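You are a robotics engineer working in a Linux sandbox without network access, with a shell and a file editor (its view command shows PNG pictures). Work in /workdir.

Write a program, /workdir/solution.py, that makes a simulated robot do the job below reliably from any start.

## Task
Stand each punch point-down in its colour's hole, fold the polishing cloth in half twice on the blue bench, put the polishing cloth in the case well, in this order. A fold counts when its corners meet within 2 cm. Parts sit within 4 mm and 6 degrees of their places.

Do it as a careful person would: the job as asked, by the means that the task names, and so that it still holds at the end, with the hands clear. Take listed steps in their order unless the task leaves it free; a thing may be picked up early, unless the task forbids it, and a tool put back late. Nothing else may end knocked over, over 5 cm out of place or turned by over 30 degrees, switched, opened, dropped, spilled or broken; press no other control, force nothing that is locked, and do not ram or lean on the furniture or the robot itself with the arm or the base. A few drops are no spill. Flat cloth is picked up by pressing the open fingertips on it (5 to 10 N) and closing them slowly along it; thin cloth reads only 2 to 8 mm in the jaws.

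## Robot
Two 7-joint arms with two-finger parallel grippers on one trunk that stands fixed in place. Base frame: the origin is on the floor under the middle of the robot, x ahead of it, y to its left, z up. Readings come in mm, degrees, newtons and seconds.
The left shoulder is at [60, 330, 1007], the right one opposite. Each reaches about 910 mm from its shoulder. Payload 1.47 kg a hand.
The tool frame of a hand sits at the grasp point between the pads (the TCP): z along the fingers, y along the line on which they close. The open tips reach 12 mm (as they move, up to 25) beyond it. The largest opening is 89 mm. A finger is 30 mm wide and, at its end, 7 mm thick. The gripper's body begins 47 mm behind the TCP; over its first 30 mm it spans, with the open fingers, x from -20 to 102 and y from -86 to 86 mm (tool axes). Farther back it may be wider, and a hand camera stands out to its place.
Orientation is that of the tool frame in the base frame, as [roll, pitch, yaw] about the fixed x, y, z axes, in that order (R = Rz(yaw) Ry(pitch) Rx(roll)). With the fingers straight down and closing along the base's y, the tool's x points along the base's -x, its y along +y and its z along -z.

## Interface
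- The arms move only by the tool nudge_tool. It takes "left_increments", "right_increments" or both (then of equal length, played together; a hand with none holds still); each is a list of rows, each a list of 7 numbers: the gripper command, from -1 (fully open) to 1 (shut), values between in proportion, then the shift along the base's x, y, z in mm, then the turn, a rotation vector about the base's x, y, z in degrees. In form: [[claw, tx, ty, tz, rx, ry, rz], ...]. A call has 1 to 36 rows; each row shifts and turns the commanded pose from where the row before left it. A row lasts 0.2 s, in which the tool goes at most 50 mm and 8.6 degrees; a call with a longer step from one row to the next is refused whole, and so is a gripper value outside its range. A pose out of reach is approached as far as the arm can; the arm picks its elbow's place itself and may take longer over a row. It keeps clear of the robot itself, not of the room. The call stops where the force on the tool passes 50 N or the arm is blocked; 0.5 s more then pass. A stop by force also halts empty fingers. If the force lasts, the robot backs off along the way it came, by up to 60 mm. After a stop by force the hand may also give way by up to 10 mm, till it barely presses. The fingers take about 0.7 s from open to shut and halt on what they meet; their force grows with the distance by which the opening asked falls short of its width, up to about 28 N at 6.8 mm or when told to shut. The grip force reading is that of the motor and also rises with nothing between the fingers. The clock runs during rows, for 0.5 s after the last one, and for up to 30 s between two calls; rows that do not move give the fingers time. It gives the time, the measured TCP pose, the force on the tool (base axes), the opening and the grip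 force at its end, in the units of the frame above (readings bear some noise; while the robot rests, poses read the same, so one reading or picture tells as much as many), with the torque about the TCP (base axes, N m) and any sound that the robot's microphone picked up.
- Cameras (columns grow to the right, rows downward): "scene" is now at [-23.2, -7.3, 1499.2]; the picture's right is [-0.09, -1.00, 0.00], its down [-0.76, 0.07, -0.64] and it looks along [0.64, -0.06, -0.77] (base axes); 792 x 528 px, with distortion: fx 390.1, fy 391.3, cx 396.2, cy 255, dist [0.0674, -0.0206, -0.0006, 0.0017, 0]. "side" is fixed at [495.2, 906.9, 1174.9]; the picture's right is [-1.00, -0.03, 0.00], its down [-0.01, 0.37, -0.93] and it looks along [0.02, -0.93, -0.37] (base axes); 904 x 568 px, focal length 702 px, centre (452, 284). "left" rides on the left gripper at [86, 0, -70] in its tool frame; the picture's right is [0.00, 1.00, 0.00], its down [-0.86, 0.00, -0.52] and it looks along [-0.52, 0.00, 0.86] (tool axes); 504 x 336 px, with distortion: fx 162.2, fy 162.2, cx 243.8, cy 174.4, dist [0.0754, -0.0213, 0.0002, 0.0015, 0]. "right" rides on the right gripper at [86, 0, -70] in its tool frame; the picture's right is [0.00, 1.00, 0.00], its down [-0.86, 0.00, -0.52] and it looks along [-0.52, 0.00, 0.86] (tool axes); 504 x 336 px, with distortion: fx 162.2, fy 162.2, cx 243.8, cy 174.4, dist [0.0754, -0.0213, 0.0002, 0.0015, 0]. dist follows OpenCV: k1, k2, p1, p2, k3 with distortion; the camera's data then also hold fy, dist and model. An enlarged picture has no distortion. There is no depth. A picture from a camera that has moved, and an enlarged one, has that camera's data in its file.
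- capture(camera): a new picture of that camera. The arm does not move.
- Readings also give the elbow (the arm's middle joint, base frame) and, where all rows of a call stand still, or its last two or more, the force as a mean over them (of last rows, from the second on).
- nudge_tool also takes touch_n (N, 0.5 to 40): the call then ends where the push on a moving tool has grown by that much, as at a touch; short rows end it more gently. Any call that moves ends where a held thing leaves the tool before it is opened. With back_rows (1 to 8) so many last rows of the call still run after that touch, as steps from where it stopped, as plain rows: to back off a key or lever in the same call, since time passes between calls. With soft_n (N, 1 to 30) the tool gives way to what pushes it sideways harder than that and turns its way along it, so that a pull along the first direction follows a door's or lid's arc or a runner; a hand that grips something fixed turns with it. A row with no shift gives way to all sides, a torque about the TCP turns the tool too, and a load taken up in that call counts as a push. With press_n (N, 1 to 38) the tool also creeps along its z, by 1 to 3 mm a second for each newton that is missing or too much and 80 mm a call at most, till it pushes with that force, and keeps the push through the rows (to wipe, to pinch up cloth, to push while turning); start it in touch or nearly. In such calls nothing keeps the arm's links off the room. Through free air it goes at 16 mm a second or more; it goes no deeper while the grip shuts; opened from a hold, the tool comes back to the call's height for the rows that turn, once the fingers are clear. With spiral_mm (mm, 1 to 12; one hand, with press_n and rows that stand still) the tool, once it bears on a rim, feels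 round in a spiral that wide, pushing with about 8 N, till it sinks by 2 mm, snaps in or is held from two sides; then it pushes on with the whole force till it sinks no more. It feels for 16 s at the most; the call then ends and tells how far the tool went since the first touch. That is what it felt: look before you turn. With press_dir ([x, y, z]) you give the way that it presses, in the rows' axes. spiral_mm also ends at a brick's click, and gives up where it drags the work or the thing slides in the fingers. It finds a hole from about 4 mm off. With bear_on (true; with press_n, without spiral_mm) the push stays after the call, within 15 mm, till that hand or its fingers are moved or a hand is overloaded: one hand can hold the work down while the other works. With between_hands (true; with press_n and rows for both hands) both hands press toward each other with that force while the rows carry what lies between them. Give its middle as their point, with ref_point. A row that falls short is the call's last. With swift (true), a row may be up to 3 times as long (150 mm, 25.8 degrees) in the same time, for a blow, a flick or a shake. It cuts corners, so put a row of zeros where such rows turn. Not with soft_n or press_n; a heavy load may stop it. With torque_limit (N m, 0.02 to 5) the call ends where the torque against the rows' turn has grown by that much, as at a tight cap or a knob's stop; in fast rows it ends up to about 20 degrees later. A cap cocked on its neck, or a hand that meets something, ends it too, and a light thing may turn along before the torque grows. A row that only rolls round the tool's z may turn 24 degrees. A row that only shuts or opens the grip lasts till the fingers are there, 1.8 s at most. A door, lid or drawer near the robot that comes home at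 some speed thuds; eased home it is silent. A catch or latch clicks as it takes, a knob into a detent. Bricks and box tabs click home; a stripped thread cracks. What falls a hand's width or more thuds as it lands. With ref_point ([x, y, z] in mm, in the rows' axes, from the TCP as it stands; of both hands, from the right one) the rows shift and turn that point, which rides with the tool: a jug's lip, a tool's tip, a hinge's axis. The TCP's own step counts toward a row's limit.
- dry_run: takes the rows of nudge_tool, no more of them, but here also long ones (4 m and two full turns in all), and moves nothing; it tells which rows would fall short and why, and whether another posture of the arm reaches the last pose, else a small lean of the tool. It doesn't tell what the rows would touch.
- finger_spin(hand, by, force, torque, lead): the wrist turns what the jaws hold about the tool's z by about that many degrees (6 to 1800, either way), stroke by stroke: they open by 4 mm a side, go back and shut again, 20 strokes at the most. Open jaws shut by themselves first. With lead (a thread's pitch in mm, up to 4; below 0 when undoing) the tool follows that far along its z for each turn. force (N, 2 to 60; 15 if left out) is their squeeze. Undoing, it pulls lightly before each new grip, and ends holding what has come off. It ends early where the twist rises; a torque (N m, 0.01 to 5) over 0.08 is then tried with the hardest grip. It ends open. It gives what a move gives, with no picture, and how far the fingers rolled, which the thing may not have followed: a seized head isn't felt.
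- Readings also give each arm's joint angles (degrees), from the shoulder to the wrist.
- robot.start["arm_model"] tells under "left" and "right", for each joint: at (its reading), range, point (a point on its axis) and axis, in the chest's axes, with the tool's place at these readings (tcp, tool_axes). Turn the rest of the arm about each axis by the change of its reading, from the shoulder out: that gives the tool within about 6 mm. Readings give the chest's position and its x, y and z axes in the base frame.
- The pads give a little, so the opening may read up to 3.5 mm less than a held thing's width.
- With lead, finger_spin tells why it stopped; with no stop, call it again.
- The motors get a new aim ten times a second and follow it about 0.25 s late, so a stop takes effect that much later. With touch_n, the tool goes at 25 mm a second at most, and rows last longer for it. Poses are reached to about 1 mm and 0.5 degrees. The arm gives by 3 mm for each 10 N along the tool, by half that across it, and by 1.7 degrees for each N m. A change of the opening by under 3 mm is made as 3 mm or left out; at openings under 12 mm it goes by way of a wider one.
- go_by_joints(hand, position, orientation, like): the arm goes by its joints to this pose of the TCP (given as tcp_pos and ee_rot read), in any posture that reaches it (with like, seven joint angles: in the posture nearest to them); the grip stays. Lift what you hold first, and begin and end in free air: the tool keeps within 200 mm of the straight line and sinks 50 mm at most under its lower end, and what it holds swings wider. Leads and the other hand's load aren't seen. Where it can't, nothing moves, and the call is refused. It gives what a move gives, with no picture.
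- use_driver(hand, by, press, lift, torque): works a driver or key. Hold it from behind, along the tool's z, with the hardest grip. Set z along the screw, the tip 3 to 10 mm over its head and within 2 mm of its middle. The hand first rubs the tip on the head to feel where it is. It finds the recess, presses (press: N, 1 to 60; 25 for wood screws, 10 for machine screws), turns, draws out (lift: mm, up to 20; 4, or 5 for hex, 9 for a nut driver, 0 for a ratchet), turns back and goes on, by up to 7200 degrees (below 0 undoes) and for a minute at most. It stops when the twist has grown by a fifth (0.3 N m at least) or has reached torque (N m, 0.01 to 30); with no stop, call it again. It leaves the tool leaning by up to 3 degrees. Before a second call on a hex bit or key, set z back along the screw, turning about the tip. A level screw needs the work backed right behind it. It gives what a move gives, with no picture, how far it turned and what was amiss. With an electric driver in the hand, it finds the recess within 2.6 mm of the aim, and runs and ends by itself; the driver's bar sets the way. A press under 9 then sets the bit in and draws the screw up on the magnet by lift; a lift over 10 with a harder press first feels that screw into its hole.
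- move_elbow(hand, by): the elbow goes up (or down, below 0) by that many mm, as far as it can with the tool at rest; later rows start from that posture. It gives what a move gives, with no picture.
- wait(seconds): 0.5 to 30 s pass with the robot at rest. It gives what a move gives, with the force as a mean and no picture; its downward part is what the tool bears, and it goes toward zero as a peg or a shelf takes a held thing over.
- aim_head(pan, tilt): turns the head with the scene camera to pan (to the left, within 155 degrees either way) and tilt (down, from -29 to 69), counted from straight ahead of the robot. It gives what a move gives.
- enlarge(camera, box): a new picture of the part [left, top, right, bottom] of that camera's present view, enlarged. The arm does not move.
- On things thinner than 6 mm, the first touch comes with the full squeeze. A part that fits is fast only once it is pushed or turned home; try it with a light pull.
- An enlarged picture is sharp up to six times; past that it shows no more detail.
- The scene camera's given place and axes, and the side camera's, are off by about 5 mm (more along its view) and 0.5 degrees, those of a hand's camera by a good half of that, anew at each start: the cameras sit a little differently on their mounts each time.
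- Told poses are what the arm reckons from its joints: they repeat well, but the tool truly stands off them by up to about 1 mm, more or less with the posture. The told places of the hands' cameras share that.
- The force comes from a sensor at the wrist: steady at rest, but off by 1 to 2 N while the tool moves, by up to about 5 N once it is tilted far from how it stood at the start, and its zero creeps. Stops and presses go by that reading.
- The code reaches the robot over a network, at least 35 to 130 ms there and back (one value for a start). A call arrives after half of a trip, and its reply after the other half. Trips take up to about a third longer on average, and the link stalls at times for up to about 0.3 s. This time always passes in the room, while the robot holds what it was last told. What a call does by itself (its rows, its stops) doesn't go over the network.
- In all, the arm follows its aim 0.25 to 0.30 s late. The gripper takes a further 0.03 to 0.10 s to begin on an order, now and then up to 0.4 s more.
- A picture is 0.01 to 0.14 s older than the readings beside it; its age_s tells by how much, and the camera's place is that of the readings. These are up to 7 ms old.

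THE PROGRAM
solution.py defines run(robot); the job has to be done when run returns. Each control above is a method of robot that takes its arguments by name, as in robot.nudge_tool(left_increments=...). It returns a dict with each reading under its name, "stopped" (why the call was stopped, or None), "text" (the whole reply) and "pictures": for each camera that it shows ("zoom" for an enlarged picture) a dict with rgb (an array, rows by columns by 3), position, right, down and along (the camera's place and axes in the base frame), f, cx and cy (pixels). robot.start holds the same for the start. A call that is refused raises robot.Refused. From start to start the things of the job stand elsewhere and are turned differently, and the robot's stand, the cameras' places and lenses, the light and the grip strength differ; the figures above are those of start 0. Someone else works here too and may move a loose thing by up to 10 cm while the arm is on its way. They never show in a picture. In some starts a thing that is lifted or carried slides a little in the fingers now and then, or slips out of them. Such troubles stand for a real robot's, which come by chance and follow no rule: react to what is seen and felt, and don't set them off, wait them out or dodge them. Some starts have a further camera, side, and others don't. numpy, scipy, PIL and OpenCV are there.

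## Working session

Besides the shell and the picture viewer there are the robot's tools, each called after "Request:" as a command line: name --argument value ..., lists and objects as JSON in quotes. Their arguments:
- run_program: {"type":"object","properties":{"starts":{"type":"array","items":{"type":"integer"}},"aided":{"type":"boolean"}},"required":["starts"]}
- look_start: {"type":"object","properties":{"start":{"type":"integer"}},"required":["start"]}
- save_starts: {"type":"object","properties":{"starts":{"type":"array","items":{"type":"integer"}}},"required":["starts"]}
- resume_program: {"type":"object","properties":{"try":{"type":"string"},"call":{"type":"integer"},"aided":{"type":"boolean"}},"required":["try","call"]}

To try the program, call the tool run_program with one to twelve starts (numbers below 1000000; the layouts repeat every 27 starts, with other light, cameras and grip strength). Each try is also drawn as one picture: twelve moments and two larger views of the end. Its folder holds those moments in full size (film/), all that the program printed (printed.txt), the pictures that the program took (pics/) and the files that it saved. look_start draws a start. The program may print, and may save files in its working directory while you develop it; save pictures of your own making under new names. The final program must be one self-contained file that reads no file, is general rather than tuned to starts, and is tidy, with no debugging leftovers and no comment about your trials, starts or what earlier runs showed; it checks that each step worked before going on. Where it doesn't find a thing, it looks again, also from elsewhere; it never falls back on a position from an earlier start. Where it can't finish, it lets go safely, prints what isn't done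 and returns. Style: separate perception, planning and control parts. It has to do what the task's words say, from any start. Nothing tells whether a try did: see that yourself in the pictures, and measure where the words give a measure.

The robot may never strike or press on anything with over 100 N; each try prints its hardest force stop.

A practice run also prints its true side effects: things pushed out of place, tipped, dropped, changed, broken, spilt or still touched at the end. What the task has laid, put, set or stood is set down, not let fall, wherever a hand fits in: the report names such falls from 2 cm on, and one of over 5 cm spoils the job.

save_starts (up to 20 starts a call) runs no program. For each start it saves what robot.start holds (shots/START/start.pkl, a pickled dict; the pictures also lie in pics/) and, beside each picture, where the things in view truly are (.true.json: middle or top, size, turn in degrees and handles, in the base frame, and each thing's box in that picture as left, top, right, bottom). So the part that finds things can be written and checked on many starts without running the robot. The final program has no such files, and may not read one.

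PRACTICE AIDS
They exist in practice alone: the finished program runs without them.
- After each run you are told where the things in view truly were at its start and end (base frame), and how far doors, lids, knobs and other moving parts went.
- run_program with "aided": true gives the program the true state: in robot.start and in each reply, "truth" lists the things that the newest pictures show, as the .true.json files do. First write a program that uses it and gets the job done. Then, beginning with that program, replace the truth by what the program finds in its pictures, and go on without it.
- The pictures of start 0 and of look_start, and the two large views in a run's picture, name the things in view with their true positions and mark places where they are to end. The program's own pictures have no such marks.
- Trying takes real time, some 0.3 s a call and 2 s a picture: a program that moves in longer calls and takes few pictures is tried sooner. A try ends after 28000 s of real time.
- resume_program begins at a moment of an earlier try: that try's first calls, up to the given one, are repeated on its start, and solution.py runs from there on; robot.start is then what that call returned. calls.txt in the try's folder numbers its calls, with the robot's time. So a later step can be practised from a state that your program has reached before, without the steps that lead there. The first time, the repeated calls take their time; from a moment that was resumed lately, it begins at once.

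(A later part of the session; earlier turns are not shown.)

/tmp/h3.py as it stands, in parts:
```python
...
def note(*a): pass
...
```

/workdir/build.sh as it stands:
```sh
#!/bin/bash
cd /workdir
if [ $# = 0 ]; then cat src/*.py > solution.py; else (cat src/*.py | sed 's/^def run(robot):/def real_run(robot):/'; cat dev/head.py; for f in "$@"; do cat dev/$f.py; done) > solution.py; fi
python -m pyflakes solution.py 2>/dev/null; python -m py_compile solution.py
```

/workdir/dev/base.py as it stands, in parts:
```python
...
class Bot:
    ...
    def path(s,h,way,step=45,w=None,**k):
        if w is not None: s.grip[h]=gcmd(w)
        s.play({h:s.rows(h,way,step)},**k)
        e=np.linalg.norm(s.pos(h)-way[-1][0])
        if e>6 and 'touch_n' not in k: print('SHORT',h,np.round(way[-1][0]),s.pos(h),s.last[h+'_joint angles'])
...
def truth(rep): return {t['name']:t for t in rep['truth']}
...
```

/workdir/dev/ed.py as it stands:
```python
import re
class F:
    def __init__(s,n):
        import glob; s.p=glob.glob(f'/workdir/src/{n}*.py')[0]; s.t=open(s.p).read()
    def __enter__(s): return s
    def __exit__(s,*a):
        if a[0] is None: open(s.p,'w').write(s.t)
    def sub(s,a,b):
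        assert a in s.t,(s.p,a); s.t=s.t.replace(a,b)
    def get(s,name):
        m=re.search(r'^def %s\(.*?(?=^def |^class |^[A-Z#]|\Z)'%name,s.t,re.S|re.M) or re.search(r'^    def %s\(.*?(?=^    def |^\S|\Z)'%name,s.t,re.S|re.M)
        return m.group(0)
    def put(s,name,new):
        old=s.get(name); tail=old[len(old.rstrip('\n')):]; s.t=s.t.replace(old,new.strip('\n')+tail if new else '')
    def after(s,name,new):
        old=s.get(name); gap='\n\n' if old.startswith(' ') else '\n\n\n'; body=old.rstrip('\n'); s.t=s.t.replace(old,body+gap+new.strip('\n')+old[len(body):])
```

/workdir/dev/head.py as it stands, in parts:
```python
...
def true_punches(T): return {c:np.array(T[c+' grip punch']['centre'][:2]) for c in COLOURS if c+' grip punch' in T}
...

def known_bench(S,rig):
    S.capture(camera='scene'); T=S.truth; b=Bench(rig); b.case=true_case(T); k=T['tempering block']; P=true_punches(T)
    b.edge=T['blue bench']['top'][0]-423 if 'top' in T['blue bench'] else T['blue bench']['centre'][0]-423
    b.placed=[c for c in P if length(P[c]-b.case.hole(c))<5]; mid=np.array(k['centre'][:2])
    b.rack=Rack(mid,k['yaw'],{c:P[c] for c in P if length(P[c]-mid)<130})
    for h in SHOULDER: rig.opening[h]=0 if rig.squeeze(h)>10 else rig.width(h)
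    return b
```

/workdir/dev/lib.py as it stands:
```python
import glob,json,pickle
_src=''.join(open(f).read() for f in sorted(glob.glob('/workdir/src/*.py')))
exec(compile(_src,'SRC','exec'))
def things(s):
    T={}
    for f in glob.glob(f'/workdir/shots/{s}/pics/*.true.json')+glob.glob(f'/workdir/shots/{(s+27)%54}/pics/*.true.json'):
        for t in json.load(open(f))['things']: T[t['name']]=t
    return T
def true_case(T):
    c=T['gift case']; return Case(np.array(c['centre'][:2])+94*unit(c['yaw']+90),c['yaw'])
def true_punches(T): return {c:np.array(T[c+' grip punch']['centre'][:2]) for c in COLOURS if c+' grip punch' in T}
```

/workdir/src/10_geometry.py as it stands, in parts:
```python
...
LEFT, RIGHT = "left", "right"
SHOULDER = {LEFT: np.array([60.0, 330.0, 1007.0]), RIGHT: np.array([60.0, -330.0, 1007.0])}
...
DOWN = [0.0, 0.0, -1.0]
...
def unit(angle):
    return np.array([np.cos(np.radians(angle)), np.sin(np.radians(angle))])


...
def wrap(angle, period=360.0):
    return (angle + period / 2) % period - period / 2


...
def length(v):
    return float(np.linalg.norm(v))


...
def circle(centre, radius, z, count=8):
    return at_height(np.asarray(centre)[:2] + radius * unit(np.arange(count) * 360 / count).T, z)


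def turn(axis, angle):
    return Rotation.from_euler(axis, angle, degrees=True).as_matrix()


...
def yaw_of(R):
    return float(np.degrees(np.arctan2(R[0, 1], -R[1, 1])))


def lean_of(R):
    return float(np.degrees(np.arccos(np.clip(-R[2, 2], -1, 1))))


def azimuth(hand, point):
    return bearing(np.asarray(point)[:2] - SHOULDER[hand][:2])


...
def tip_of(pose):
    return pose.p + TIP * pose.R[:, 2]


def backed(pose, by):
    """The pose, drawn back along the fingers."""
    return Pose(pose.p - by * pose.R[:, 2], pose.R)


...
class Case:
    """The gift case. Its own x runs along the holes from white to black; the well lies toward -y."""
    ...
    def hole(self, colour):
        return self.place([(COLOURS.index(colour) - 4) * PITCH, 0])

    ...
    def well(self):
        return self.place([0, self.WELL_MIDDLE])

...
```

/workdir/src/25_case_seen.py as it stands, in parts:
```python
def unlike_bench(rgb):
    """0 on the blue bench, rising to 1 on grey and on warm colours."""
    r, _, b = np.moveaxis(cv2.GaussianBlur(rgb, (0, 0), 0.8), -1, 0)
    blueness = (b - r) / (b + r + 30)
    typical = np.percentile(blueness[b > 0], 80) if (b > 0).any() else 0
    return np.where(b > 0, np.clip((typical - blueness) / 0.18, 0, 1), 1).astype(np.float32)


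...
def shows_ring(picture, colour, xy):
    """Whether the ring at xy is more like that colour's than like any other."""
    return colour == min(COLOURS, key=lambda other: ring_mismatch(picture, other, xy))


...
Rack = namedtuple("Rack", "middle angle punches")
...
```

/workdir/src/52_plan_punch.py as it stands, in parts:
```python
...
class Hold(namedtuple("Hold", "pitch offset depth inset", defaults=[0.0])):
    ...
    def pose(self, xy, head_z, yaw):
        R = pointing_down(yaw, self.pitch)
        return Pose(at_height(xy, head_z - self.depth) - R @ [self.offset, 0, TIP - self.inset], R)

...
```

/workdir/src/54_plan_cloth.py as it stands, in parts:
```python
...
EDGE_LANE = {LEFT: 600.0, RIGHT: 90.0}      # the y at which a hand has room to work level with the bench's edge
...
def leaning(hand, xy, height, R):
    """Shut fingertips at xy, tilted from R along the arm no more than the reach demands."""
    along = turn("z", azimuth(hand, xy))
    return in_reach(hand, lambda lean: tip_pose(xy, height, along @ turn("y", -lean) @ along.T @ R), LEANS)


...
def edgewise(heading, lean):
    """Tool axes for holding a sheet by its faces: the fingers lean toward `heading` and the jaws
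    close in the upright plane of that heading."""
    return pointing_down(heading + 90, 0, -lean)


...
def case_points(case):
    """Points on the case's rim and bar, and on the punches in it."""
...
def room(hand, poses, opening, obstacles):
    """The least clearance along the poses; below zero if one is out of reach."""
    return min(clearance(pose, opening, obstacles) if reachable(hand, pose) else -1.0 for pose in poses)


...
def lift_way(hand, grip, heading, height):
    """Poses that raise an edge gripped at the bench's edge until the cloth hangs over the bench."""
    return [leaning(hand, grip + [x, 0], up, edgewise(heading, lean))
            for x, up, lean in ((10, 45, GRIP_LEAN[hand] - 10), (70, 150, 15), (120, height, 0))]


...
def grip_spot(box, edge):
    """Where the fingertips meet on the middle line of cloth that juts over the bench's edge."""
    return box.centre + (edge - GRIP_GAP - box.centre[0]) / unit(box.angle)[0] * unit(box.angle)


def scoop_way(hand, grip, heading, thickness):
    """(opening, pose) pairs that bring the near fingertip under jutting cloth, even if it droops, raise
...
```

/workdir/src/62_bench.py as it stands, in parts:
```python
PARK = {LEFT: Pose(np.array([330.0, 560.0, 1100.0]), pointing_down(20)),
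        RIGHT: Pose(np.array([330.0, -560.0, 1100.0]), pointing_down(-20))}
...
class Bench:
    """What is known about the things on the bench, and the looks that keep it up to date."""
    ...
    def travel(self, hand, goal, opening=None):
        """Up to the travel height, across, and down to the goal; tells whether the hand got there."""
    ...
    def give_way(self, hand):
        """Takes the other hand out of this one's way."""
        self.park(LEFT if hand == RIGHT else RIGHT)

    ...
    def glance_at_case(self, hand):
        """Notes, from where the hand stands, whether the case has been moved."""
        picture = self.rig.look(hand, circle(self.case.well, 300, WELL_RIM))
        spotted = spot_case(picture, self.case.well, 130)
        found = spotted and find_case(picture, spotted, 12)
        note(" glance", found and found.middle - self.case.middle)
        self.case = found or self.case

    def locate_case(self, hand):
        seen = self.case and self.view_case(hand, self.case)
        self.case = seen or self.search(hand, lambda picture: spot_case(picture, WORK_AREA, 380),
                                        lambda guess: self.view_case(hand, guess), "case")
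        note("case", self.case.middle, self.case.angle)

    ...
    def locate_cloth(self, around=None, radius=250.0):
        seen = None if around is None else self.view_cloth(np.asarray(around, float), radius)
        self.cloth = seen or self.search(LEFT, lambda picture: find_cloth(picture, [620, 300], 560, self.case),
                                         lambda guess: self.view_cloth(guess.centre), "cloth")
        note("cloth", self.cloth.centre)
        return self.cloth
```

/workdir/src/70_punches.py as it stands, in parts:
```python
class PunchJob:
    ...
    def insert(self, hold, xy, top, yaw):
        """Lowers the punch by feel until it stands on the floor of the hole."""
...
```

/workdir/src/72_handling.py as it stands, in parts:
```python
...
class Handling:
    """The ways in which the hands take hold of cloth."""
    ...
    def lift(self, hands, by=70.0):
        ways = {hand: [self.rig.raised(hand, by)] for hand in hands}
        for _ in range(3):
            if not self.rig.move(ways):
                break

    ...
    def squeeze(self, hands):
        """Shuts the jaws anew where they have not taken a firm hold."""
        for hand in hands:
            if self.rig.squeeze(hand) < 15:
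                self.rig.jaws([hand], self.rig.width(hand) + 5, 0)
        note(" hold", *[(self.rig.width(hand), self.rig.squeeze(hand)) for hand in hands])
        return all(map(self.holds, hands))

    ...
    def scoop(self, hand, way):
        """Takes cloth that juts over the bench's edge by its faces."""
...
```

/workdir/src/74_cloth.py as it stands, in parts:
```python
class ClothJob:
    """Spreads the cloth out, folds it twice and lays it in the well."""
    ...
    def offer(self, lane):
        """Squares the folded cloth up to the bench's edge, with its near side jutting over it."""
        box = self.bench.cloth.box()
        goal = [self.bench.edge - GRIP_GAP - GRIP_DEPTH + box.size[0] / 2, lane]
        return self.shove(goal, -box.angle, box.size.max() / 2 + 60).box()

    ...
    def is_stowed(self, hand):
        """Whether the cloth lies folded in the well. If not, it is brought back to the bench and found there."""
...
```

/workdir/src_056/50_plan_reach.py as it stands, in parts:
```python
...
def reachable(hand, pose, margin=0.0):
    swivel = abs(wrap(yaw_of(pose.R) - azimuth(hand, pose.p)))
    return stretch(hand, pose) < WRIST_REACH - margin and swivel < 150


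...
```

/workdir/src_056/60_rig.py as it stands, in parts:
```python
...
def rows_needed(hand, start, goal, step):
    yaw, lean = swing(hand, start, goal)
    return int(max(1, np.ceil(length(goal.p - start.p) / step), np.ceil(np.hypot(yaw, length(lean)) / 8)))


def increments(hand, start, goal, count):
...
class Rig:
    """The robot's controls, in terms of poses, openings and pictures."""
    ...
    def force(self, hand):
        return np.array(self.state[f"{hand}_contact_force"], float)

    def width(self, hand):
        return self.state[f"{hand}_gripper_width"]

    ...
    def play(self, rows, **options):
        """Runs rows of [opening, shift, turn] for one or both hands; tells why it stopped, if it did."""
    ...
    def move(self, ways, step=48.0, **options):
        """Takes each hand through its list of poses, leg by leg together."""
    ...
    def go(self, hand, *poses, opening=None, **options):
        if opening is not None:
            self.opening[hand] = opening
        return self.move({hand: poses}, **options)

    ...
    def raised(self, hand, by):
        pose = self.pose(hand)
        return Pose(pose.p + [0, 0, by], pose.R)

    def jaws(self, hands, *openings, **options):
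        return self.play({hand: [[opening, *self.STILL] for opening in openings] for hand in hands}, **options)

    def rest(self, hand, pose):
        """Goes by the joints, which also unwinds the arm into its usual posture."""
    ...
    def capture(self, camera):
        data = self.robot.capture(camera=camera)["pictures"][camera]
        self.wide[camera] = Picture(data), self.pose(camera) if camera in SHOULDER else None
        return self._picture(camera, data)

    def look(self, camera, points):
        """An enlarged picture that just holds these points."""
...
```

```bash
cd /workdir; cat > /tmp/lay2.py <<'E'
exec(open('/workdir/dev/lib.py').read())
def wrist(hand,pose):
    along=pose.R[:,2]; f=pose.p-247*along; t=f-SHOULDER[hand]; a=t-along*(t@along); return f-88*a/length(a)
ST=[(140,230,55),(140,105,55),(70,75,50),(0,40,42),(-40,24,37),(-70,18,35)]
def lay(hand,case,heading,flip,ST=ST):
    h=case.angle+heading
    return [leaning(hand,case.well+s*unit(h),z,edgewise(h,l)@turn('z',flip)) for s,z,l in ST]
for n in range(27):
    T=things(n); case=true_case(T); edge=T['blue bench']['top'][0]-423; ob=case_points(case)
    passage = ob[ob[:, 1] > EDGE_LANE[RIGHT] - 100, 0].min(initial=np.inf) - edge
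    print(n,'well',case.well.round(),'ang',round(case.angle),'edge',round(edge),'passage',round(passage))
    for hand,hd,flip in product((LEFT,RIGHT),(0,180),(0,180)):
        w=lay(hand,case,hd,flip)
        sk=[round(np.degrees(np.arcsin(abs(p.R[2,0])))) for p in w]; fr=room(hand,w,0,ob)
        if max(sk)<30 and fr>0:
            print('    ',hand,hd,flip,'rel',round(wrap(case.angle+hd-azimuth(hand,case.well))),'skew',sk,'lean',[round(lean_of(p.R)) for p in w],'free',round(fr),round(room(hand,w[-1:],40,ob)),'wrist',round(min(np.linalg.norm(ob-wrist(hand,p),axis=1).min() for p in w)),'swivel',[round(wrap(yaw_of(p.R)-azimuth(hand,p.p))) for p in (w[1],w[-1])])
E
python /tmp/lay2.py
```

```text
0 well [577.  37.] ang -21 edge 332 passage 72
     left 0 180 rel 9 skew [0, 0, 0, 0, 0, 0] lean [55, 55, 50, 42, 37, 35] free 18 0 wrist 110 swivel [-83, -80]
     left 180 0 rel -171 skew [3, 1, 3, 3, 4, 4] lean [39, 48, 32, 19, 11, 6] free 18 18 wrist 177 swivel [-81, -84]
     right 180 180 rel 124 skew [9, 4, 12, 16, 17, 19] lean [52, 54, 45, 35, 29, 27] free 6 10 wrist 238 swivel [29, 48]
1 well [699. -45.] ang -178 edge 332 passage 216
     left 180 0 rel 32 skew [3, 3, 0, 0, 0, 0] lean [60, 60, 50, 42, 37, 35] free 18 0 wrist 167 swivel [123, 126]
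     right 180 0 rel -22 skew [0, 0, 0, 0, 0, 0] lean [55, 55, 50, 42, 37, 35] free 18 0 wrist 75 swivel [71, 65]
2 well [649. -36.] ang 60 edge 332 passage 178
     left 0 180 rel 92 skew [10, 7, 10, 11, 12, 14] lean [57, 56, 51, 43, 38, 36] free 0 0 wrist 130 swivel [2, 18]
     left 180 0 rel -88 skew [8, 4, 7, 8, 9, 10] lean [57, 56, 51, 43, 38, 36] free 4 0 wrist 100 swivel [6, -12]
     right 0 180 rel 33 skew [0, 0, 0, 0, 0, 0] lean [55, 55, 50, 42, 37, 35] free 18 0 wrist 105 swivel [-62, -52]
3 well [658. -77.] ang 76 edge 382 passage 156
     left 180 0 rel -70 skew [9, 6, 2, 0, 0, 0] lean [60, 59, 51, 42, 37, 35] free 18 0 wrist 90 swivel [19, 14]
     right 0 180 rel 53 skew [0, 0, 0, 0, 0, 0] lean [55, 55, 50, 42, 37, 35] free 18 0 wrist 119 swivel [-44, -31]
4 well [710. -26.] ang 172 edge 332 passage 231
     left 180 0 rel 21 skew [1, 2, 0, 0, 0, 0] lean [59, 62, 50, 42, 37, 35] free 18 0 wrist 147 swivel [112, 113]
     right 180 0 rel -33 skew [0, 0, 0, 0, 0, 0] lean [55, 55, 50, 42, 37, 35] free 18 0 wrist 78 swivel [61, 53]
5 well [654. -49.] ang -103 edge 382 passage 182
     left 180 180 rel 109 skew [25, 20, 25, 26, 28, 29] lean [55, 55, 49, 40, 36, 35] free 23 8 wrist 219 swivel [34, 40]
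     right 0 0 rel -128 skew [17, 12, 18, 21, 21, 23] lean [48, 50, 41, 32, 27, 26] free 10 15 wrist 235 swivel [-43, -53]
     right 0 180 rel -128 skew [17, 12, 18, 21, 21, 23] lean [48, 50, 41, 32, 27, 26] free 9 9 wrist 235 swivel [137, 127]
     right 180 0 rel 52 skew [0, 0, 0, 0, 0, 0] lean [55, 55, 50, 42, 37, 35] free 18 0 wrist 198 swivel [134, 148]
6 well [693. 103.] ang 170 edge 332 passage 192
     left 0 0 rel -170 skew [7, 5, 6, 6, 6, 7] lean [23, 30, 17, 7, 8, 14] free 12 13 wrist 189 swivel [-82, -83]
     left 0 180 rel -170 skew [7, 5, 6, 6, 6, 7] lean [23, 30, 17, 7, 8, 14] free 36 36 wrist 189 swivel [98, 97]
     left 180 0 rel 10 skew [0, 0, 0, 0, 0, 0] lean [55, 55, 50, 42, 37, 35] free 18 0 wrist 142 swivel [98, 101]
7 well [713.   1.] ang 66 edge 332 passage 229
     right 0 180 rel 39 skew [2, 1, 0, 0, 0, 0] lean [58, 56, 50, 42, 37, 35] free 18 0 wrist 104 swivel [-55, -46]
8 well [705. -79.] ang 92 edge 432 passage 133
     right 0 180 rel 71 skew [0, 0, 0, 0, 0, 0] lean [55, 55, 50, 42, 37, 35] free 18 0 wrist 130 swivel [-28, -12]
9 well [726. -86.] ang 104 edge 382 passage 178
     right 0 180 rel 84 skew [11, 8, 9, 9, 9, 10] lean [59, 58, 52, 44, 38, 36] free 8 0 wrist 124 swivel [-4, 8]
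10 well [ 746. -119.] ang 33 edge 332 passage 335
     right 0 180 rel 16 skew [0, 0, 0, 0, 0, 0] lean [55, 55, 50, 42, 37, 35] free 18 0 wrist 102 swivel [-76, -72]
11 well [676. -63.] ang -19 edge 232 passage 308
     left 0 180 rel 14 skew [0, 0, 0, 0, 0, 0] lean [55, 55, 50, 42, 37, 35] free 18 0 wrist 104 swivel [-78, -75]
     right 0 180 rel -42 skew [0, 0, 0, 0, 0, 0] lean [55, 55, 50, 42, 37, 35] free 18 0 wrist 189 swivel [-126, -138]
     right 180 0 rel 138 skew [21, 16, 21, 22, 22, 24] lean [42, 45, 35, 27, 24, 24] free 16 16 wrist 230 swivel [-125, -120]
     right 180 180 rel 138 skew [21, 16, 21, 22, 22, 24] lean [42, 45, 35, 27, 24, 24] free 25 24 wrist 230 swivel [55, 60]
12 well [718.  46.] ang 85 edge 382 passage 196
     left 180 0 rel -72 skew [7, 4, 1, 0, 0, 0] lean [59, 57, 50, 42, 37, 35] free 18 0 wrist 96 swivel [20, 12]
     right 0 180 rel 55 skew [15, 19, 3, 0, 0, 0] lean [70, 74, 53, 42, 37, 35] free 4 0 wrist 55 swivel [2, -29]
13 well [609.  -5.] ang -153 edge 332 passage 101
     left 0 0 rel -122 skew [10, 6, 13, 17, 18, 20] lean [52, 53, 45, 35, 30, 27] free 7 10 wrist 236 swivel [-29, -47]
     right 0 0 rel 176 skew [2, 1, 2, 2, 2, 2] lean [28, 37, 22, 9, 2, 5] free 0 0 wrist 169 swivel [-93, -93]
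     right 0 180 rel 176 skew [2, 1, 2, 2, 2, 2] lean [28, 37, 22, 9, 2, 5] free 22 22 wrist 169 swivel [87, 87]
     right 180 0 rel -4 skew [0, 0, 0, 0, 0, 0] lean [55, 55, 50, 42, 37, 35] free 18 0 wrist 104 swivel [87, 86]
14 well [ 610. -103.] ang -47 edge 282 passage 215
     left 0 180 rel -9 skew [0, 0, 0, 0, 0, 0] lean [55, 55, 50, 42, 37, 35] free 18 0 wrist 152 swivel [-98, -100]
     left 180 0 rel 171 skew [7, 6, 6, 6, 6, 6] lean [17, 24, 12, 7, 13, 20] free 28 28 wrist 192 swivel [-96, -97]
     left 180 180 rel 171 skew [7, 6, 6, 6, 6, 6] lean [17, 24, 12, 7, 13, 20] free 12 15 wrist 192 swivel [84, 83]
     right 180 180 rel 111 skew [0, 0, 0, 1, 4, 6] lean [55, 55, 50, 42, 36, 32] free 1 2 wrist 224 swivel [9, 32]
15 well [597.  21.] ang 172 edge 332 passage 112
     left 0 0 rel -158 skew [9, 6, 9, 10, 10, 11] lean [38, 45, 31, 19, 13, 11] free 7 19 wrist 236 swivel [-69, -74]
     left 0 180 rel -158 skew [9, 6, 9, 10, 10, 11] lean [38, 45, 31, 19, 13, 11] free 37 29 wrist 236 swivel [111, 106]
     left 180 0 rel 22 skew [0, 0, 0, 0, 0, 0] lean [55, 55, 50, 42, 37, 35] free 18 0 wrist 170 swivel [108, 115]
     right 180 0 rel -41 skew [0, 0, 0, 0, 0, 0] lean [55, 55, 50, 42, 37, 35] free 18 0 wrist 84 swivel [55, 43]
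16 well [693. -30.] ang -169 edge 382 passage 148
     left 180 0 rel 41 skew [1, 0, 0, 0, 0, 0] lean [56, 55, 50, 42, 37, 35] free 18 0 wrist 187 swivel [125, 135]
     right 180 0 rel -14 skew [0, 0, 0, 0, 0, 0] lean [55, 55, 50, 42, 37, 35] free 18 0 wrist 82 swivel [78, 74]
17 well [ 754. -141.] ang 45 edge 332 passage 368
     right 0 180 rel 30 skew [0, 0, 0, 0, 0, 0] lean [55, 55, 50, 42, 37, 35] free 18 0 wrist 103 swivel [-64, -56]
18 well [667.  75.] ang 162 edge 332 passage 152
     left 0 0 rel -175 skew [3, 2, 3, 3, 3, 3] lean [24, 32, 18, 6, 4, 10] free 7 9 wrist 180 swivel [-86, -86]
     left 0 180 rel -175 skew [3, 2, 3, 3, 3, 3] lean [24, 32, 18, 6, 4, 10] free 35 35 wrist 180 swivel [94, 94]
     left 180 0 rel 5 skew [0, 0, 0, 0, 0, 0] lean [55, 55, 50, 42, 37, 35] free 18 0 wrist 128 swivel [94, 95]
     right 180 0 rel -52 skew [3, 2, 0, 0, 0, 0] lean [59, 57, 50, 42, 37, 35] free 18 0 wrist 83 swivel [42, 33]
19 well [574.  64.] ang 8 edge 282 passage 126
     left 0 180 rel 35 skew [0, 0, 0, 0, 0, 0] lean [55, 55, 50, 42, 37, 35] free 18 0 wrist 106 swivel [-60, -49]
     left 180 0 rel -145 skew [1, 0, 6, 9, 10, 11] lean [54, 55, 43, 31, 24, 20] free 0 0 wrist 146 swivel [-46, -64]
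     right 0 180 rel -30 skew [0, 0, 0, 0, 0, 0] lean [55, 55, 50, 42, 37, 35] free 18 0 wrist 177 swivel [-115, -124]
     right 180 0 rel 150 skew [15, 10, 14, 15, 15, 16] lean [37, 42, 30, 20, 16, 16] free 30 30 wrist 241 swivel [-116, -111]
     right 180 180 rel 150 skew [15, 10, 14, 15, 15, 16] lean [37, 42, 30, 20, 16, 16] free 16 26 wrist 241 swivel [64, 69]
20 well [682. 118.] ang 179 edge 332 passage 200
     left 0 0 rel -162 skew [11, 8, 10, 10, 10, 11] lean [29, 35, 23, 13, 11, 13] free 13 19 wrist 220 swivel [-75, -77]
     left 0 180 rel -162 skew [11, 8, 10, 10, 10, 11] lean [29, 35, 23, 13, 11, 13] free 34 34 wrist 220 swivel [105, 103]
     left 180 0 rel 18 skew [0, 0, 0, 0, 0, 0] lean [55, 55, 50, 42, 37, 35] free 18 0 wrist 163 swivel [105, 110]
21 well [630.  -9.] ang 134 edge 332 passage 98
     left 0 180 rel 165 skew [10, 7, 9, 9, 9, 10] lean [27, 34, 21, 11, 9, 13] free 3 3 wrist 133 swivel [78, 79]
     left 180 0 rel -15 skew [0, 0, 0, 0, 0, 0] lean [55, 55, 50, 42, 37, 35] free 18 0 wrist 80 swivel [77, 73]
     right 180 0 rel -75 skew [0, 0, 0, 0, 0, 0] lean [55, 55, 50, 42, 37, 35] free 18 0 wrist 102 swivel [24, 7]
22 well [616. -40.] ang 169 edge 332 passage 140
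     left 0 0 rel -157 skew [14, 11, 13, 13, 14, 14] lean [30, 35, 24, 15, 14, 16] free 19 25 wrist 231 swivel [-72, -74]
     left 0 180 rel -157 skew [14, 11, 13, 13, 14, 14] lean [30, 35, 24, 15, 14, 16] free 28 28 wrist 231 swivel [108, 106]
     left 180 0 rel 23 skew [0, 0, 0, 0, 0, 0] lean [55, 55, 50, 42, 37, 35] free 18 0 wrist 170 swivel [109, 116]
     right 180 0 rel -39 skew [0, 0, 0, 0, 0, 0] lean [55, 55, 50, 42, 37, 35] free 18 0 wrist 82 swivel [57, 46]
23 well [674. -75.] ang 48 edge 332 passage 220
     right 0 180 rel 25 skew [0, 0, 0, 0, 0, 0] lean [55, 55, 50, 42, 37, 35] free 18 0 wrist 102 swivel [-68, -61]
24 well [ 602. -132.] ang -24 edge 332 passage 165
     left 0 180 rel 16 skew [0, 0, 0, 0, 0, 0] lean [55, 55, 50, 42, 37, 35] free 18 0 wrist 102 swivel [-76, -71]
     right 0 180 rel -44 skew [0, 0, 0, 0, 0, 0] lean [55, 55, 50, 42, 37, 35] free 18 0 wrist 193 swivel [-127, -140]
     right 180 0 rel 136 skew [0, 0, 4, 8, 9, 11] lean [55, 55, 47, 34, 28, 24] free 18 10 wrist 241 swivel [-144, -123]
     right 180 180 rel 136 skew [0, 0, 4, 8, 9, 11] lean [55, 55, 47, 34, 28, 24] free 5 10 wrist 241 swivel [36, 57]
25 well [709. -88.] ang 171 edge 332 passage 240
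     right 180 0 rel -29 skew [0, 0, 0, 0, 0, 0] lean [55, 55, 50, 42, 37, 35] free 18 0 wrist 76 swivel [65, 57]
26 well [622. -26.] ang -125 edge 332 passage 185
     left 0 0 rel -93 skew [1, 0, 1, 4, 6, 8] lean [55, 55, 50, 42, 37, 35] free 2 0 wrist 222 swivel [8, -15]
     right 0 0 rel -153 skew [13, 9, 12, 13, 13, 14] lean [37, 42, 30, 19, 15, 14] free 8 23 wrist 245 swivel [-66, -71]
     right 0 180 rel -153 skew [13, 9, 12, 13, 13, 14] lean [37, 42, 30, 19, 15, 14] free 33 30 wrist 245 swivel [114, 109]
     right 180 0 rel 27 skew [0, 0, 0, 0, 0, 0] lean [55, 55, 50, 42, 37, 35] free 18 0 wrist 174 swivel [113, 120]
```

```bash
cd /workdir; cp -r src src_060; cat > /tmp/e.py <<'E'
import sys; sys.path.insert(0,'/workdir/dev')
from ed import F
with F('50') as f:
    f.put('stretch','''
def wrist_of(hand, pose):
    """Where the forearm ends at this pose."""
    along = pose.R[:, 2]
    to_flange = pose.p - 247 * along - SHOULDER[hand]
    across = to_flange - along * (to_flange @ along)
    return SHOULDER[hand] + to_flange - 76 * across / length(across)


def stretch(hand, pose):
    """Distance from the shoulder to the wrist that this pose asks for."""
    return length(wrist_of(hand, pose) - SHOULDER[hand])
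''')
with F('54') as f:
    f.put('lay_way','''
LAY=[(140, 290, 45), (140, 105, 55), (70, 75, 50), (0, 40, 42), (-35, 24, 37), (-60, 18, 35)]
def lay_way(hand, case, heading, flip):
    """Poses that set the folded cloth's free end down at that end of the well which lies toward `heading`
    (in the case's frame), and draw it along until all its layers trail. With a flip of 180 degrees
    it comes to lie on its other face."""
    heading += case.angle
    return [leaning(hand, case.well + along * unit(heading), height, edgewise(heading, lean) @ turn("z", flip))
            for along, height, lean in LAY]
''')
    f.put('plan_lay','''
def plan_lay(case, edge):
    """(hand, heading, flip) for laying the cloth along the well, its held edge as level as can be
    and the fingers leaning toward its free end."""
    obstacles, choices = case_points(case), []
    passage = obstacles[obstacles[:, 1] > EDGE_LANE[RIGHT] - 100, 0].min(initial=np.inf) - edge
    toll = {LEFT: 0, RIGHT: 9 + max(0, 135 - passage) + max(0, 275 - edge)}
    for hand, heading, flip in product((LEFT, RIGHT), (0, 180), (0, 180)):
        way = lay_way(hand, case, heading, flip)
        skew = max(np.degrees(np.arcsin(abs(pose.R[2, 0]))) for pose in way[1:])
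        upright = 35 - np.degrees(np.arcsin(way[-1].R[:2, 2] @ unit(case.angle + heading)))
        wrist = min(np.linalg.norm(obstacles - wrist_of(hand, pose), axis=1).min() for pose in way)
        free = min(room(hand, way, 0, obstacles), wrist - 75)
        choices.append((skew + upright / 2 + 3 * max(0, 12 - free) + toll[hand] + flip / 60, hand, heading, flip))
    return min(choices)[1:]
''')
with F('72') as f:
    f.put('release','''
    def release(self, hands, opening=50.0):
        """Opens the jaws, the lower finger no nearer to the ground than it is, and draws them back."""
        rig = self.rig
        rise = {hand: rig.pose(hand).R[:, 1] * np.clip(3 * rig.pose(hand).R[2, 1], -1, 1) for hand in hands}
        rig.play({hand: [[share * opening, *(opening / 4 * rise[hand]), 0, 0, 0] for share in (0.5, 1)] for hand in hands})
        rig.move({hand: [backed(rig.pose(hand), 35)] for hand in hands})
        self.lift(hands, 45)
''')
with F('74') as f:
    f.sub('''            rig.go(hand, *lift_way(hand, grip, square.angle, 290), lay_way(hand, bench.case, *manner)[0], step=30)
            bench.glance_at_case(hand)
            way = lay_way(hand, bench.case, *manner)
''','''            way = lay_way(hand, bench.case, *manner)
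            rig.go(hand, *lift_way(hand, grip, square.angle, 290), way[0], step=30)
''')
with F('62') as f:
    f.put('glance_at_case','')
E
python /tmp/e.py; grep -n "def backed" -A3 src/*.py; cat > /tmp/lay3.py <<'E'
exec(open('/workdir/dev/lib.py').read())
for n in range(27):
    T=things(n); case=true_case(T); edge=T['blue bench']['top'][0]-423; ob=case_points(case)
    hand,hd,flip=plan_lay(case,edge); w=lay_way(hand,case,hd,flip)
    sk=[round(np.degrees(np.arcsin(abs(p.R[2,0])))) for p in w]; fr=room(hand,w,0,ob)
    print(n,hand,hd,flip,'rel',round(wrap(case.angle+hd-azimuth(hand,case.well))),'skew',sk,'lean',[round(lean_of(p.R)) for p in w],'free',round(fr),'wrist',round(min(np.linalg.norm(ob-wrist_of(hand,p),axis=1).min() for p in w)),'swivel',[round(wrap(yaw_of(p.R)-azimuth(hand,p.p))) for p in (w[1],w[-1])])
E
python /tmp/lay3.py
```

```text
src/10_geometry.py:108:def backed(pose, by):
src/10_geometry.py-109-    """The pose, drawn back along the fingers."""
src/10_geometry.py-110-    return Pose(pose.p - by * pose.R[:, 2], pose.R)
src/10_geometry.py-111-
0 left 0 180 rel 9 skew [0, 0, 0, 0, 0, 0] lean [45, 55, 50, 42, 37, 35] free 18 wrist 119 swivel [-83, -80]
1 left 180 0 rel 32 skew [8, 3, 0, 0, 0, 0] lean [61, 60, 50, 42, 37, 35] free 18 wrist 173 swivel [123, 126]
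2 right 0 180 rel 33 skew [0, 0, 0, 0, 0, 0] lean [45, 55, 50, 42, 37, 35] free 18 wrist 113 swivel [-62, -53]
3 left 180 0 rel -70 skew [14, 6, 2, 0, 0, 0] lean [54, 59, 51, 42, 37, 35] free 18 wrist 93 swivel [19, 14]
4 left 180 0 rel 21 skew [5, 2, 0, 0, 0, 0] lean [61, 62, 50, 42, 37, 35] free 18 wrist 155 swivel [112, 113]
5 right 180 0 rel 52 skew [0, 0, 0, 0, 0, 0] lean [45, 55, 50, 42, 37, 35] free 18 wrist 199 swivel [134, 147]
6 left 180 0 rel 10 skew [0, 0, 0, 0, 0, 0] lean [45, 55, 50, 42, 37, 35] free 18 wrist 142 swivel [98, 101]
7 right 0 180 rel 39 skew [8, 1, 0, 0, 0, 0] lean [57, 56, 50, 42, 37, 35] free 18 wrist 112 swivel [-55, -47]
8 right 0 180 rel 71 skew [6, 0, 0, 0, 0, 0] lean [49, 55, 50, 42, 37, 35] free 18 wrist 133 swivel [-28, -13]
9 right 0 180 rel 84 skew [15, 8, 9, 9, 9, 10] lean [51, 58, 52, 44, 38, 36] free 8 wrist 124 swivel [-4, 7]
10 right 0 180 rel 16 skew [2, 0, 0, 0, 0, 0] lean [53, 55, 50, 42, 37, 35] free 18 wrist 113 swivel [-76, -72]
11 left 0 180 rel 14 skew [3, 0, 0, 0, 0, 0] lean [58, 55, 50, 42, 37, 35] free 18 wrist 114 swivel [-78, -75]
12 left 180 0 rel -72 skew [13, 4, 1, 0, 0, 0] lean [53, 57, 50, 42, 37, 35] free 18 wrist 100 swivel [20, 13]
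13 left 180 0 rel 58 skew [0, 0, 0, 0, 0, 0] lean [45, 55, 50, 42, 37, 35] free -1 wrist 203 swivel [140, 154]
14 left 0 180 rel -9 skew [0, 0, 0, 0, 0, 0] lean [47, 55, 50, 42, 37, 35] free 18 wrist 154 swivel [-98, -100]
15 left 180 0 rel 22 skew [0, 0, 0, 0, 0, 0] lean [45, 55, 50, 42, 37, 35] free 18 wrist 168 swivel [108, 115]
16 left 180 0 rel 41 skew [7, 0, 0, 0, 0, 0] lean [56, 55, 50, 42, 37, 35] free 18 wrist 191 swivel [125, 135]
17 right 0 180 rel 30 skew [4, 0, 0, 0, 0, 0] lean [53, 55, 50, 42, 37, 35] free 18 wrist 112 swivel [-64, -57]
18 left 180 0 rel 5 skew [0, 0, 0, 0, 0, 0] lean [45, 55, 50, 42, 37, 35] free 18 wrist 130 swivel [94, 95]
19 left 0 180 rel 35 skew [0, 0, 0, 0, 0, 0] lean [45, 55, 50, 42, 37, 35] free 18 wrist 114 swivel [-60, -50]
20 left 180 0 rel 18 skew [0, 0, 0, 0, 0, 0] lean [45, 55, 50, 42, 37, 35] free 18 wrist 160 swivel [105, 110]
21 left 180 0 rel -15 skew [0, 0, 0, 0, 0, 0] lean [45, 55, 50, 42, 37, 35] free 18 wrist 90 swivel [77, 73]
22 left 180 0 rel 23 skew [0, 0, 0, 0, 0, 0] lean [45, 55, 50, 42, 37, 35] free 18 wrist 169 swivel [109, 115]
23 right 0 180 rel 25 skew [0, 0, 0, 0, 0, 0] lean [45, 55, 50, 42, 37, 35] free 18 wrist 111 swivel [-68, -62]
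24 left 0 180 rel 16 skew [1, 0, 0, 0, 0, 0] lean [51, 55, 50, 42, 37, 35] free 18 wrist 112 swivel [-76, -72]
25 right 180 0 rel -29 skew [0, 0, 0, 0, 0, 0] lean [46, 55, 50, 42, 37, 35] free 18 wrist 87 swivel [65, 57]
26 right 180 0 rel 27 skew [0, 0, 0, 0, 0, 0] lean [45, 55, 50, 42, 37, 35] free 18 wrist 176 swivel [113, 120]
```

```bash
cd /workdir; python - <<'E'
import sys; sys.path.insert(0,'/workdir/dev')
from ed import F
with F('54') as f:
    f.sub('if reachable(hand, pose) else -1.0','if reachable(hand, pose) else -50.0')
E
python /tmp/lay3.py | grep -E "^(13|5|16) "
cat > dev/s1.py <<'E'

def corners_rel(tag,hand,rig,heading,cam='scene'):
    S.tag=tag; tip=tip_of(rig.pose(hand)); c=np.array(S.truth['polishing cloth']['centre'],float)
    if cam=='side' and not HAS_SIDE: cam='scene'
    rig.look(cam,np.r_[circle(tip,130,tip[2]+20),circle(tip,130,max(740,tip[2]-140))]); S.tag=''
    t=S.truth['polishing cloth']; K=np.array(t['own_corners'],float); D=max(length(a-b) for a in K for b in K)
    A=np.array([unit(heading),unit(heading+90)]); Q=(K[:,:2]-tip[:2])@A.T
    print('#%d %-8s tipz %d w %.1f gap %d |'%(S.n,tag,tip[2]-740,rig.width(hand),D),' '.join('(%d,%d,%d)'%(q[0],q[1],k[2]-740) for q,k in zip(Q,K)),'top',t['top_z']-740)
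def trial(S):
    global HAS_SIDE
    rig=Rig(S); bench=b=known_bench(S,rig); hands=Handling(rig); job=ClothJob(rig,b); job.folds=2
    try: rig.capture('side'); HAS_SIDE=True
    except S.Refused: HAS_SIDE=False
    b.locate_cloth(S.truth['polishing cloth']['centre'][:2],130)
    hand,*manner=plan_lay(b.case,b.edge); print(hand,manner)
    if hand==RIGHT: job.offer(b.case.left_end+130)
    square=job.offer(EDGE_LANE[hand]); grip=grip_spot(square,b.edge); b.give_way(hand)
    approach=scoop_way(hand,grip,square.angle,8); b.travel(hand,approach[0][1])
    corners_rel('before',hand,rig,square.angle,'side')
    hands.scoop(hand,approach); corners_rel('scooped',hand,rig,square.angle,'side')
    way=lay_way(hand,b.case,*manner); h=b.case.angle+manner[0]
    rig.go(hand,*lift_way(hand,grip,square.angle,290),step=30); corners_rel('lifted',hand,rig,square.angle,'side')
    b.travel(hand,way[0]); corners_rel('over',hand,rig,h)
    for i,p in enumerate(way[1:]):
        rig.go(hand,p,step=18 if i else 35); corners_rel('st%d'%(i+1),hand,rig,h)
    hands.release([hand]); corners_rel('let go',hand,rig,h)
    print(job.is_stowed(hand))
E
./build.sh s1
```

```text
5 right 180 0 rel 52 skew [0, 0, 0, 0, 0, 0] lean [45, 55, 50, 42, 37, 35] free 18 wrist 199 swivel [134, 147]
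13 left 180 180 rel 58 skew [0, 0, 0, 0, 0, 0] lean [45, 55, 50, 42, 37, 35] free 0 wrist 203 swivel [-40, -26]
16 left 180 0 rel 41 skew [7, 0, 0, 0, 0, 0] lean [56, 55, 50, 42, 37, 35] free 18 wrist 191 swivel [125, 135]
```

Request:
resume_program --try "057_start93" --call 253 --aided true

```text
start 93: the program crashed; ended at 438 s after 1 calls; force stops 0; side effects: none; picture: runs/061_start93/film.png
truly, at the start (base frame, mm): gift case middle [699.0, 48.0, 771.0], turned 85.0 degrees; white grip punch middle [587.0, -244.0, 802.0], turned -100.0 degrees; yellow grip punch middle [465.0, -223.0, 804.0], turned -100.0 degrees; orange grip punch middle [648.0, -255.0, 806.0], turned -100.0 degrees; red grip punch middle [526.0, -234.0, 808.0], turned -100.0 degrees; pink grip punch middle [679.0, -261.0, 810.0], turned -100.0 degrees; purple grip punch middle [434.0, -217.0, 812.0], turned -100.0 degrees; blue grip punch middle [556.0, -239.0, 814.0], turned -100.0 degrees; green grip punch middle [618.0, -250.0, 816.0], turned -100.0 degrees; black grip punch middle [495.0, -228.0, 818.0], turned -100.0 degrees; polishing cloth middle [531.0, 357.0, 756.0], its own corners [[546.0, 413.0, 743.0], [599.0, 345.0, 773.0], [601.0, 250.0, 741.0], [418.0, 369.0, 741.0]], 37% lying open; blue bench top [805.0, 150.0, 740.0], turned -90.0 degrees; case well top [718.0, 46.0, 746.0], turned 85.0 degrees
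truly, at the end (base frame, mm): gift case middle [699.0, 48.0, 771.0], turned 85.0 degrees; white grip punch middle [594.0, -67.0, 802.0], turned -47.0 degrees; yellow grip punch middle [597.0, -36.0, 804.0], turned -46.0 degrees; orange grip punch middle [600.0, -5.0, 806.0], turned -47.0 degrees; red grip punch middle [603.0, 26.0, 808.0], turned -45.0 degrees; pink grip punch middle [606.0, 57.0, 810.0], turned -38.0 degrees; purple grip punch middle [608.0, 87.0, 812.0], turned -47.0 degrees; blue grip punch middle [611.0, 119.0, 814.0], turned -28.0 degrees; green grip punch middle [614.0, 149.0, 816.0], turned -38.0 degrees; black grip punch middle [617.0, 180.0, 818.0], turned -50.0 degrees; polishing cloth middle [584.0, 602.0, 743.0], its own corners [[652.0, 672.0, 742.0], [656.0, 671.0, 741.0], [642.0, 670.0, 749.0], [651.0, 671.0, 751.0]], 27% lying open; blue bench top [805.0, 150.0, 740.0], turned -90.0 degrees; case well top [718.0, 46.0, 746.0], turned 85.0 degrees
sim 437.9 real 1 calls 1
Traceback (most recent call last):
  File "solution.py", line 2184, in run
    try: trial(S)
         ~~~~~^^^
  File "solution.py", line 2223, in trial
    rig=Rig(S); bench=b=known_bench(S,rig); hands=Handling(rig); job=ClothJob(rig,b); job.folds=2
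                        ~~~~~~~~~~~^^^^^^^
  File "solution.py", line 2207, in known_bench
    S.capture(camera='scene'); T=S.truth; b=Bench(rig); b.case=true_case(T); k=T['tempering block']; P=true_punches(T)
                                                                               ~^^^^^^^^^^^^^^^^^^^
KeyError: 'tempering block'
```

```bash
cd /workdir; python - <<'E'
p='dev/head.py'; t=open(p).read()
i=t.index('def known_bench')
t=t[:i]+'''def known_bench(S,rig):
    S.capture(camera='scene'); S.capture(camera='left'); S.capture(camera='right'); T=S.truth; b=Bench(rig); b.case=true_case(T); k=T.get('tempering block'); P=true_punches(T)
    b.edge=T['blue bench']['top'][0]-423 if 'top' in T['blue bench'] else T['blue bench']['centre'][0]-423
    b.placed=[c for c in P if length(P[c]-b.case.hole(c))<5]
    if k: mid=np.array(k['centre'][:2]); b.rack=Rack(mid,k['yaw'],{c:P[c] for c in P if length(P[c]-mid)<130})
    for h in SHOULDER: rig.opening[h]=0 if rig.squeeze(h)>10 else rig.width(h)
    return b
'''
open(p,'w').write(t)
E
./build.sh s1
```

```text
(no output)
```

Request:
resume_program --try "057_start93" --call 253 --aided true

```text
start 93: the program ran to its end; ended at 483 s after 41 calls; force stops 0; side effects: none; picture: runs/062_start93/film.png
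truly, at the start (base frame, mm): gift case middle [699.0, 48.0, 771.0], turned 85.0 degrees; white grip punch middle [587.0, -244.0, 802.0], turned -100.0 degrees; yellow grip punch middle [465.0, -223.0, 804.0], turned -100.0 degrees; orange grip punch middle [648.0, -255.0, 806.0], turned -100.0 degrees; red grip punch middle [526.0, -234.0, 808.0], turned -100.0 degrees; pink grip punch middle [679.0, -261.0, 810.0], turned -100.0 degrees; purple grip punch middle [434.0, -217.0, 812.0], turned -100.0 degrees; blue grip punch middle [556.0, -239.0, 814.0], turned -100.0 degrees; green grip punch middle [618.0, -250.0, 816.0], turned -100.0 degrees; black grip punch middle [495.0, -228.0, 818.0], turned -100.0 degrees; polishing cloth middle [531.0, 357.0, 756.0], its own corners [[546.0, 413.0, 743.0], [599.0, 345.0, 773.0], [601.0, 250.0, 741.0], [418.0, 369.0, 741.0]], 37% lying open; blue bench top [805.0, 150.0, 740.0], turned -90.0 degrees; case well top [718.0, 46.0, 746.0], turned 85.0 degrees
truly, at the end (base frame, mm): gift case middle [699.0, 48.0, 771.0], turned 85.0 degrees; white grip punch middle [594.0, -67.0, 802.0], turned -47.0 degrees; yellow grip punch middle [597.0, -36.0, 804.0], turned -46.0 degrees; orange grip punch middle [600.0, -5.0, 806.0], turned -47.0 degrees; red grip punch middle [603.0, 26.0, 808.0], turned -45.0 degrees; pink grip punch middle [606.0, 57.0, 810.0], turned -38.0 degrees; purple grip punch middle [608.0, 87.0, 812.0], turned -47.0 degrees; blue grip punch middle [611.0, 119.0, 814.0], turned -28.0 degrees; green grip punch middle [614.0, 149.0, 816.0], turned -38.0 degrees; black grip punch middle [617.0, 180.0, 818.0], turned -50.0 degrees; polishing cloth middle [720.0, 56.0, 749.0], its own corners [[778.0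, -25.0, 749.0], [778.0, -20.0, 747.0], [785.0, -11.0, 754.0], [782.0, -20.0, 757.0]], 27% lying open; blue bench top [805.0, 150.0, 740.0], turned -90.0 degrees; case well top [718.0, 46.0, 746.0], turned 85.0 degrees; tempering block middle [556.0, -239.0, 771.0], turned -10.0 degrees
#7 439 cloth [580.7, 600.9] | open 0.27 top 17 d [4, 9, 9, 11, 12, 16] 652,672,2 656,671,1 642,670,9 651,671,11 
left [180, 0]
#13 449 cloth [432.4, 598.8] | open 0.27 top 12 d [4, 9, 9, 11, 12, 15] 504,670,2 507,668,1 494,668,9 503,668,11 
#15 before   tipz 113 w 88.8 gap 15 | (144,71,2) (147,69,1) (134,69,9) (143,69,11) top 12.0
#17 458  hold (6.8, 27.7)
#18 scooped  tipz 5 w 6.8 gap 17 | (119,70,2) (122,69,1) (107,69,9) (118,69,12) top 36.0
#20 lifted   tipz 287 w 5.2 gap 27 | (-7,62,158) (-16,64,162) (9,59,169) (8,55,160) top 312.0
#23 over     tipz 291 w 5.2 gap 27 | (11,67,165) (3,71,171) (26,66,185) (24,61,171) top 305.0
#25 st1      tipz 103 w 5.2 gap 52 | (12,64,10) (14,62,12) (57,66,8) (64,57,5) top 116.0
#27 st2      tipz 75 w 5.2 gap 33 | (92,55,5) (84,50,11) (100,67,24) (113,62,23) top 89.0
#29 st3      tipz 39 w 5.2 gap 16 | (117,67,9) (112,67,7) (102,73,14) (112,69,17) top 55.0
#31 st4      tipz 24 w 5.2 gap 17 | (123,67,9) (118,67,7) (108,73,14) (118,70,17) top 43.0
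#33 st5      tipz 18 w 5.2 gap 17 | (124,66,9) (119,66,7) (109,72,14) (119,70,18) top 37.0
#37 let go   tipz 104 w 49.6 gap 16 | (124,65,9) (119,65,7) (110,71,14) (119,69,17) top 22.0
#39 481 case [604.9, 57.7] 85.1
#41 483 cloth well [717.5, 48.0] (array([718.,  61.]), -12.8) | open 0.27 top 22 d [5, 10, 10, 11, 13, 16] 778,-25,9 778,-20,7 785,-11,14 782,-20,17 [720.0, 56.0, 749.0]
#41 483 folded? [5.4, 9.4] 0.961
True
sim 482.8 real 177 calls 41
```

```bash
cd /workdir; cat > /tmp/e.py <<'E'
import sys; sys.path.insert(0,'/workdir/dev')
from ed import F
with F('70') as f:
    f.sub('MOST_TRIES = 6','MOST_TRIES = 12')
    f.sub('''            if hole is None or not (just_located or shows_ring(picture, colour, hole)):
''','''            if just_located and hole is None:
                hole = near
            if hole is None or not (just_located or shows_ring(picture, colour, hole)):
''')
    f.sub('''        free, aim = rig.force(RIGHT), seated.p - [0, 0, 3]
        for attempt in range(5):
''','''        free, aim, searched = rig.force(RIGHT), seated.p - [0, 0, 3], False
        for _ in range(5):
''')
    f.sub('''            if stuck:
                rig.go(RIGHT, rig.raised(RIGHT, 2))
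                rig.jaws([RIGHT], 0, 0, press_n=8, press_dir=DOWN, spiral_mm=4 + 2 * attempt)
                note(" spiral", rig.state["text"][:300])
                aim[:2] = rig.pose(RIGHT).p[:2]
''','''            if stuck and searched:
                return False
            if stuck:
                rig.go(RIGHT, rig.raised(RIGHT, 2))
                rig.jaws([RIGHT], 0, 0, press_n=8, press_dir=DOWN, spiral_mm=4)
                note(" spiral", colour_free)
                aim[:2], searched = rig.pose(RIGHT).p[:2], True
'''.replace('colour_free','rig.pose(RIGHT).p - seated.p'))
with F('54') as f:
    f.sub('PAGE_RUN_ON = 16.0','PAGE_RUN_ON = 10.0')
    f.sub('''LAY=[(140, 290, 45), (140, 105, 55), (70, 75, 50), (0, 40, 42), (-35, 24, 37), (-60, 18, 35)]
''','')
    f.sub('''    heading += case.angle
''','''    heading += case.angle
    stations = [(140, 290, 45), (140, 105, 55), (70, 75, 50), (0, 40, 42), (-35, 24, 37), (-60, 18, 35)]
''')
    f.sub('in LAY]','in stations]')
with F('74') as f:
    f.sub('''        hand, *manner = plan_lay(bench.case, bench.edge)
''','''        bench.locate_case(LEFT)
        hand, *manner = plan_lay(bench.case, bench.edge)
''')
E
python /tmp/e.py; cat dev/all.py; sed -n 1,60p src/68_rescue.py >/dev/null; ./build.sh all
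```

```text
def trial(S):
    real_run(S)
```

```bash
cd /workdir; python - <<'E'
exec(open('/workdir/dev/lib.py').read())
L=[]
for n in range(27):
    T=things(n); case=true_case(T); edge=T['blue bench']['top'][0]-423; L.append((n,case.middle.round().tolist(),case.angle,edge))
open('dev/s2.py','w').write('\nLAYOUTS='+repr(L)+'''
def trial(S):
    rig=Rig(S); print(S.start['arm_model']['left'] if 'arm_model' in S.start else '')
    for hand in (LEFT,RIGHT):
        rig.rest(LEFT,PARK[LEFT]); rig.rest(RIGHT,PARK[RIGHT])
        p=lift_way(hand,np.array([330,EDGE_LANE[hand]]),0,290)[-1]; rig.go(hand,p)
        for n,m,a,e in LAYOUTS:
            case=Case(m,a); h,*man=plan_lay(case,e); opts=[man] if h==hand else []
            if n==13 and hand==LEFT: opts=[[180,0],[0,0]]
            for man in opts:
                w=lay_way(hand,case,*man); rows=[]
                for s,g in zip((rig.pose(hand),*w),w): rows+=[[0.0,*map(float,r)] for r in increments(hand,s,g,-(-rows_needed(hand,s,g,150)//2))]
                t=S.dry_run(**{hand+'_increments':rows})['text']
                print(n,hand,man,len(rows),'ok' if 'every row is in reach' in t else t[:400])
''')
E
./build.sh s2
```

```text
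(no output)
```

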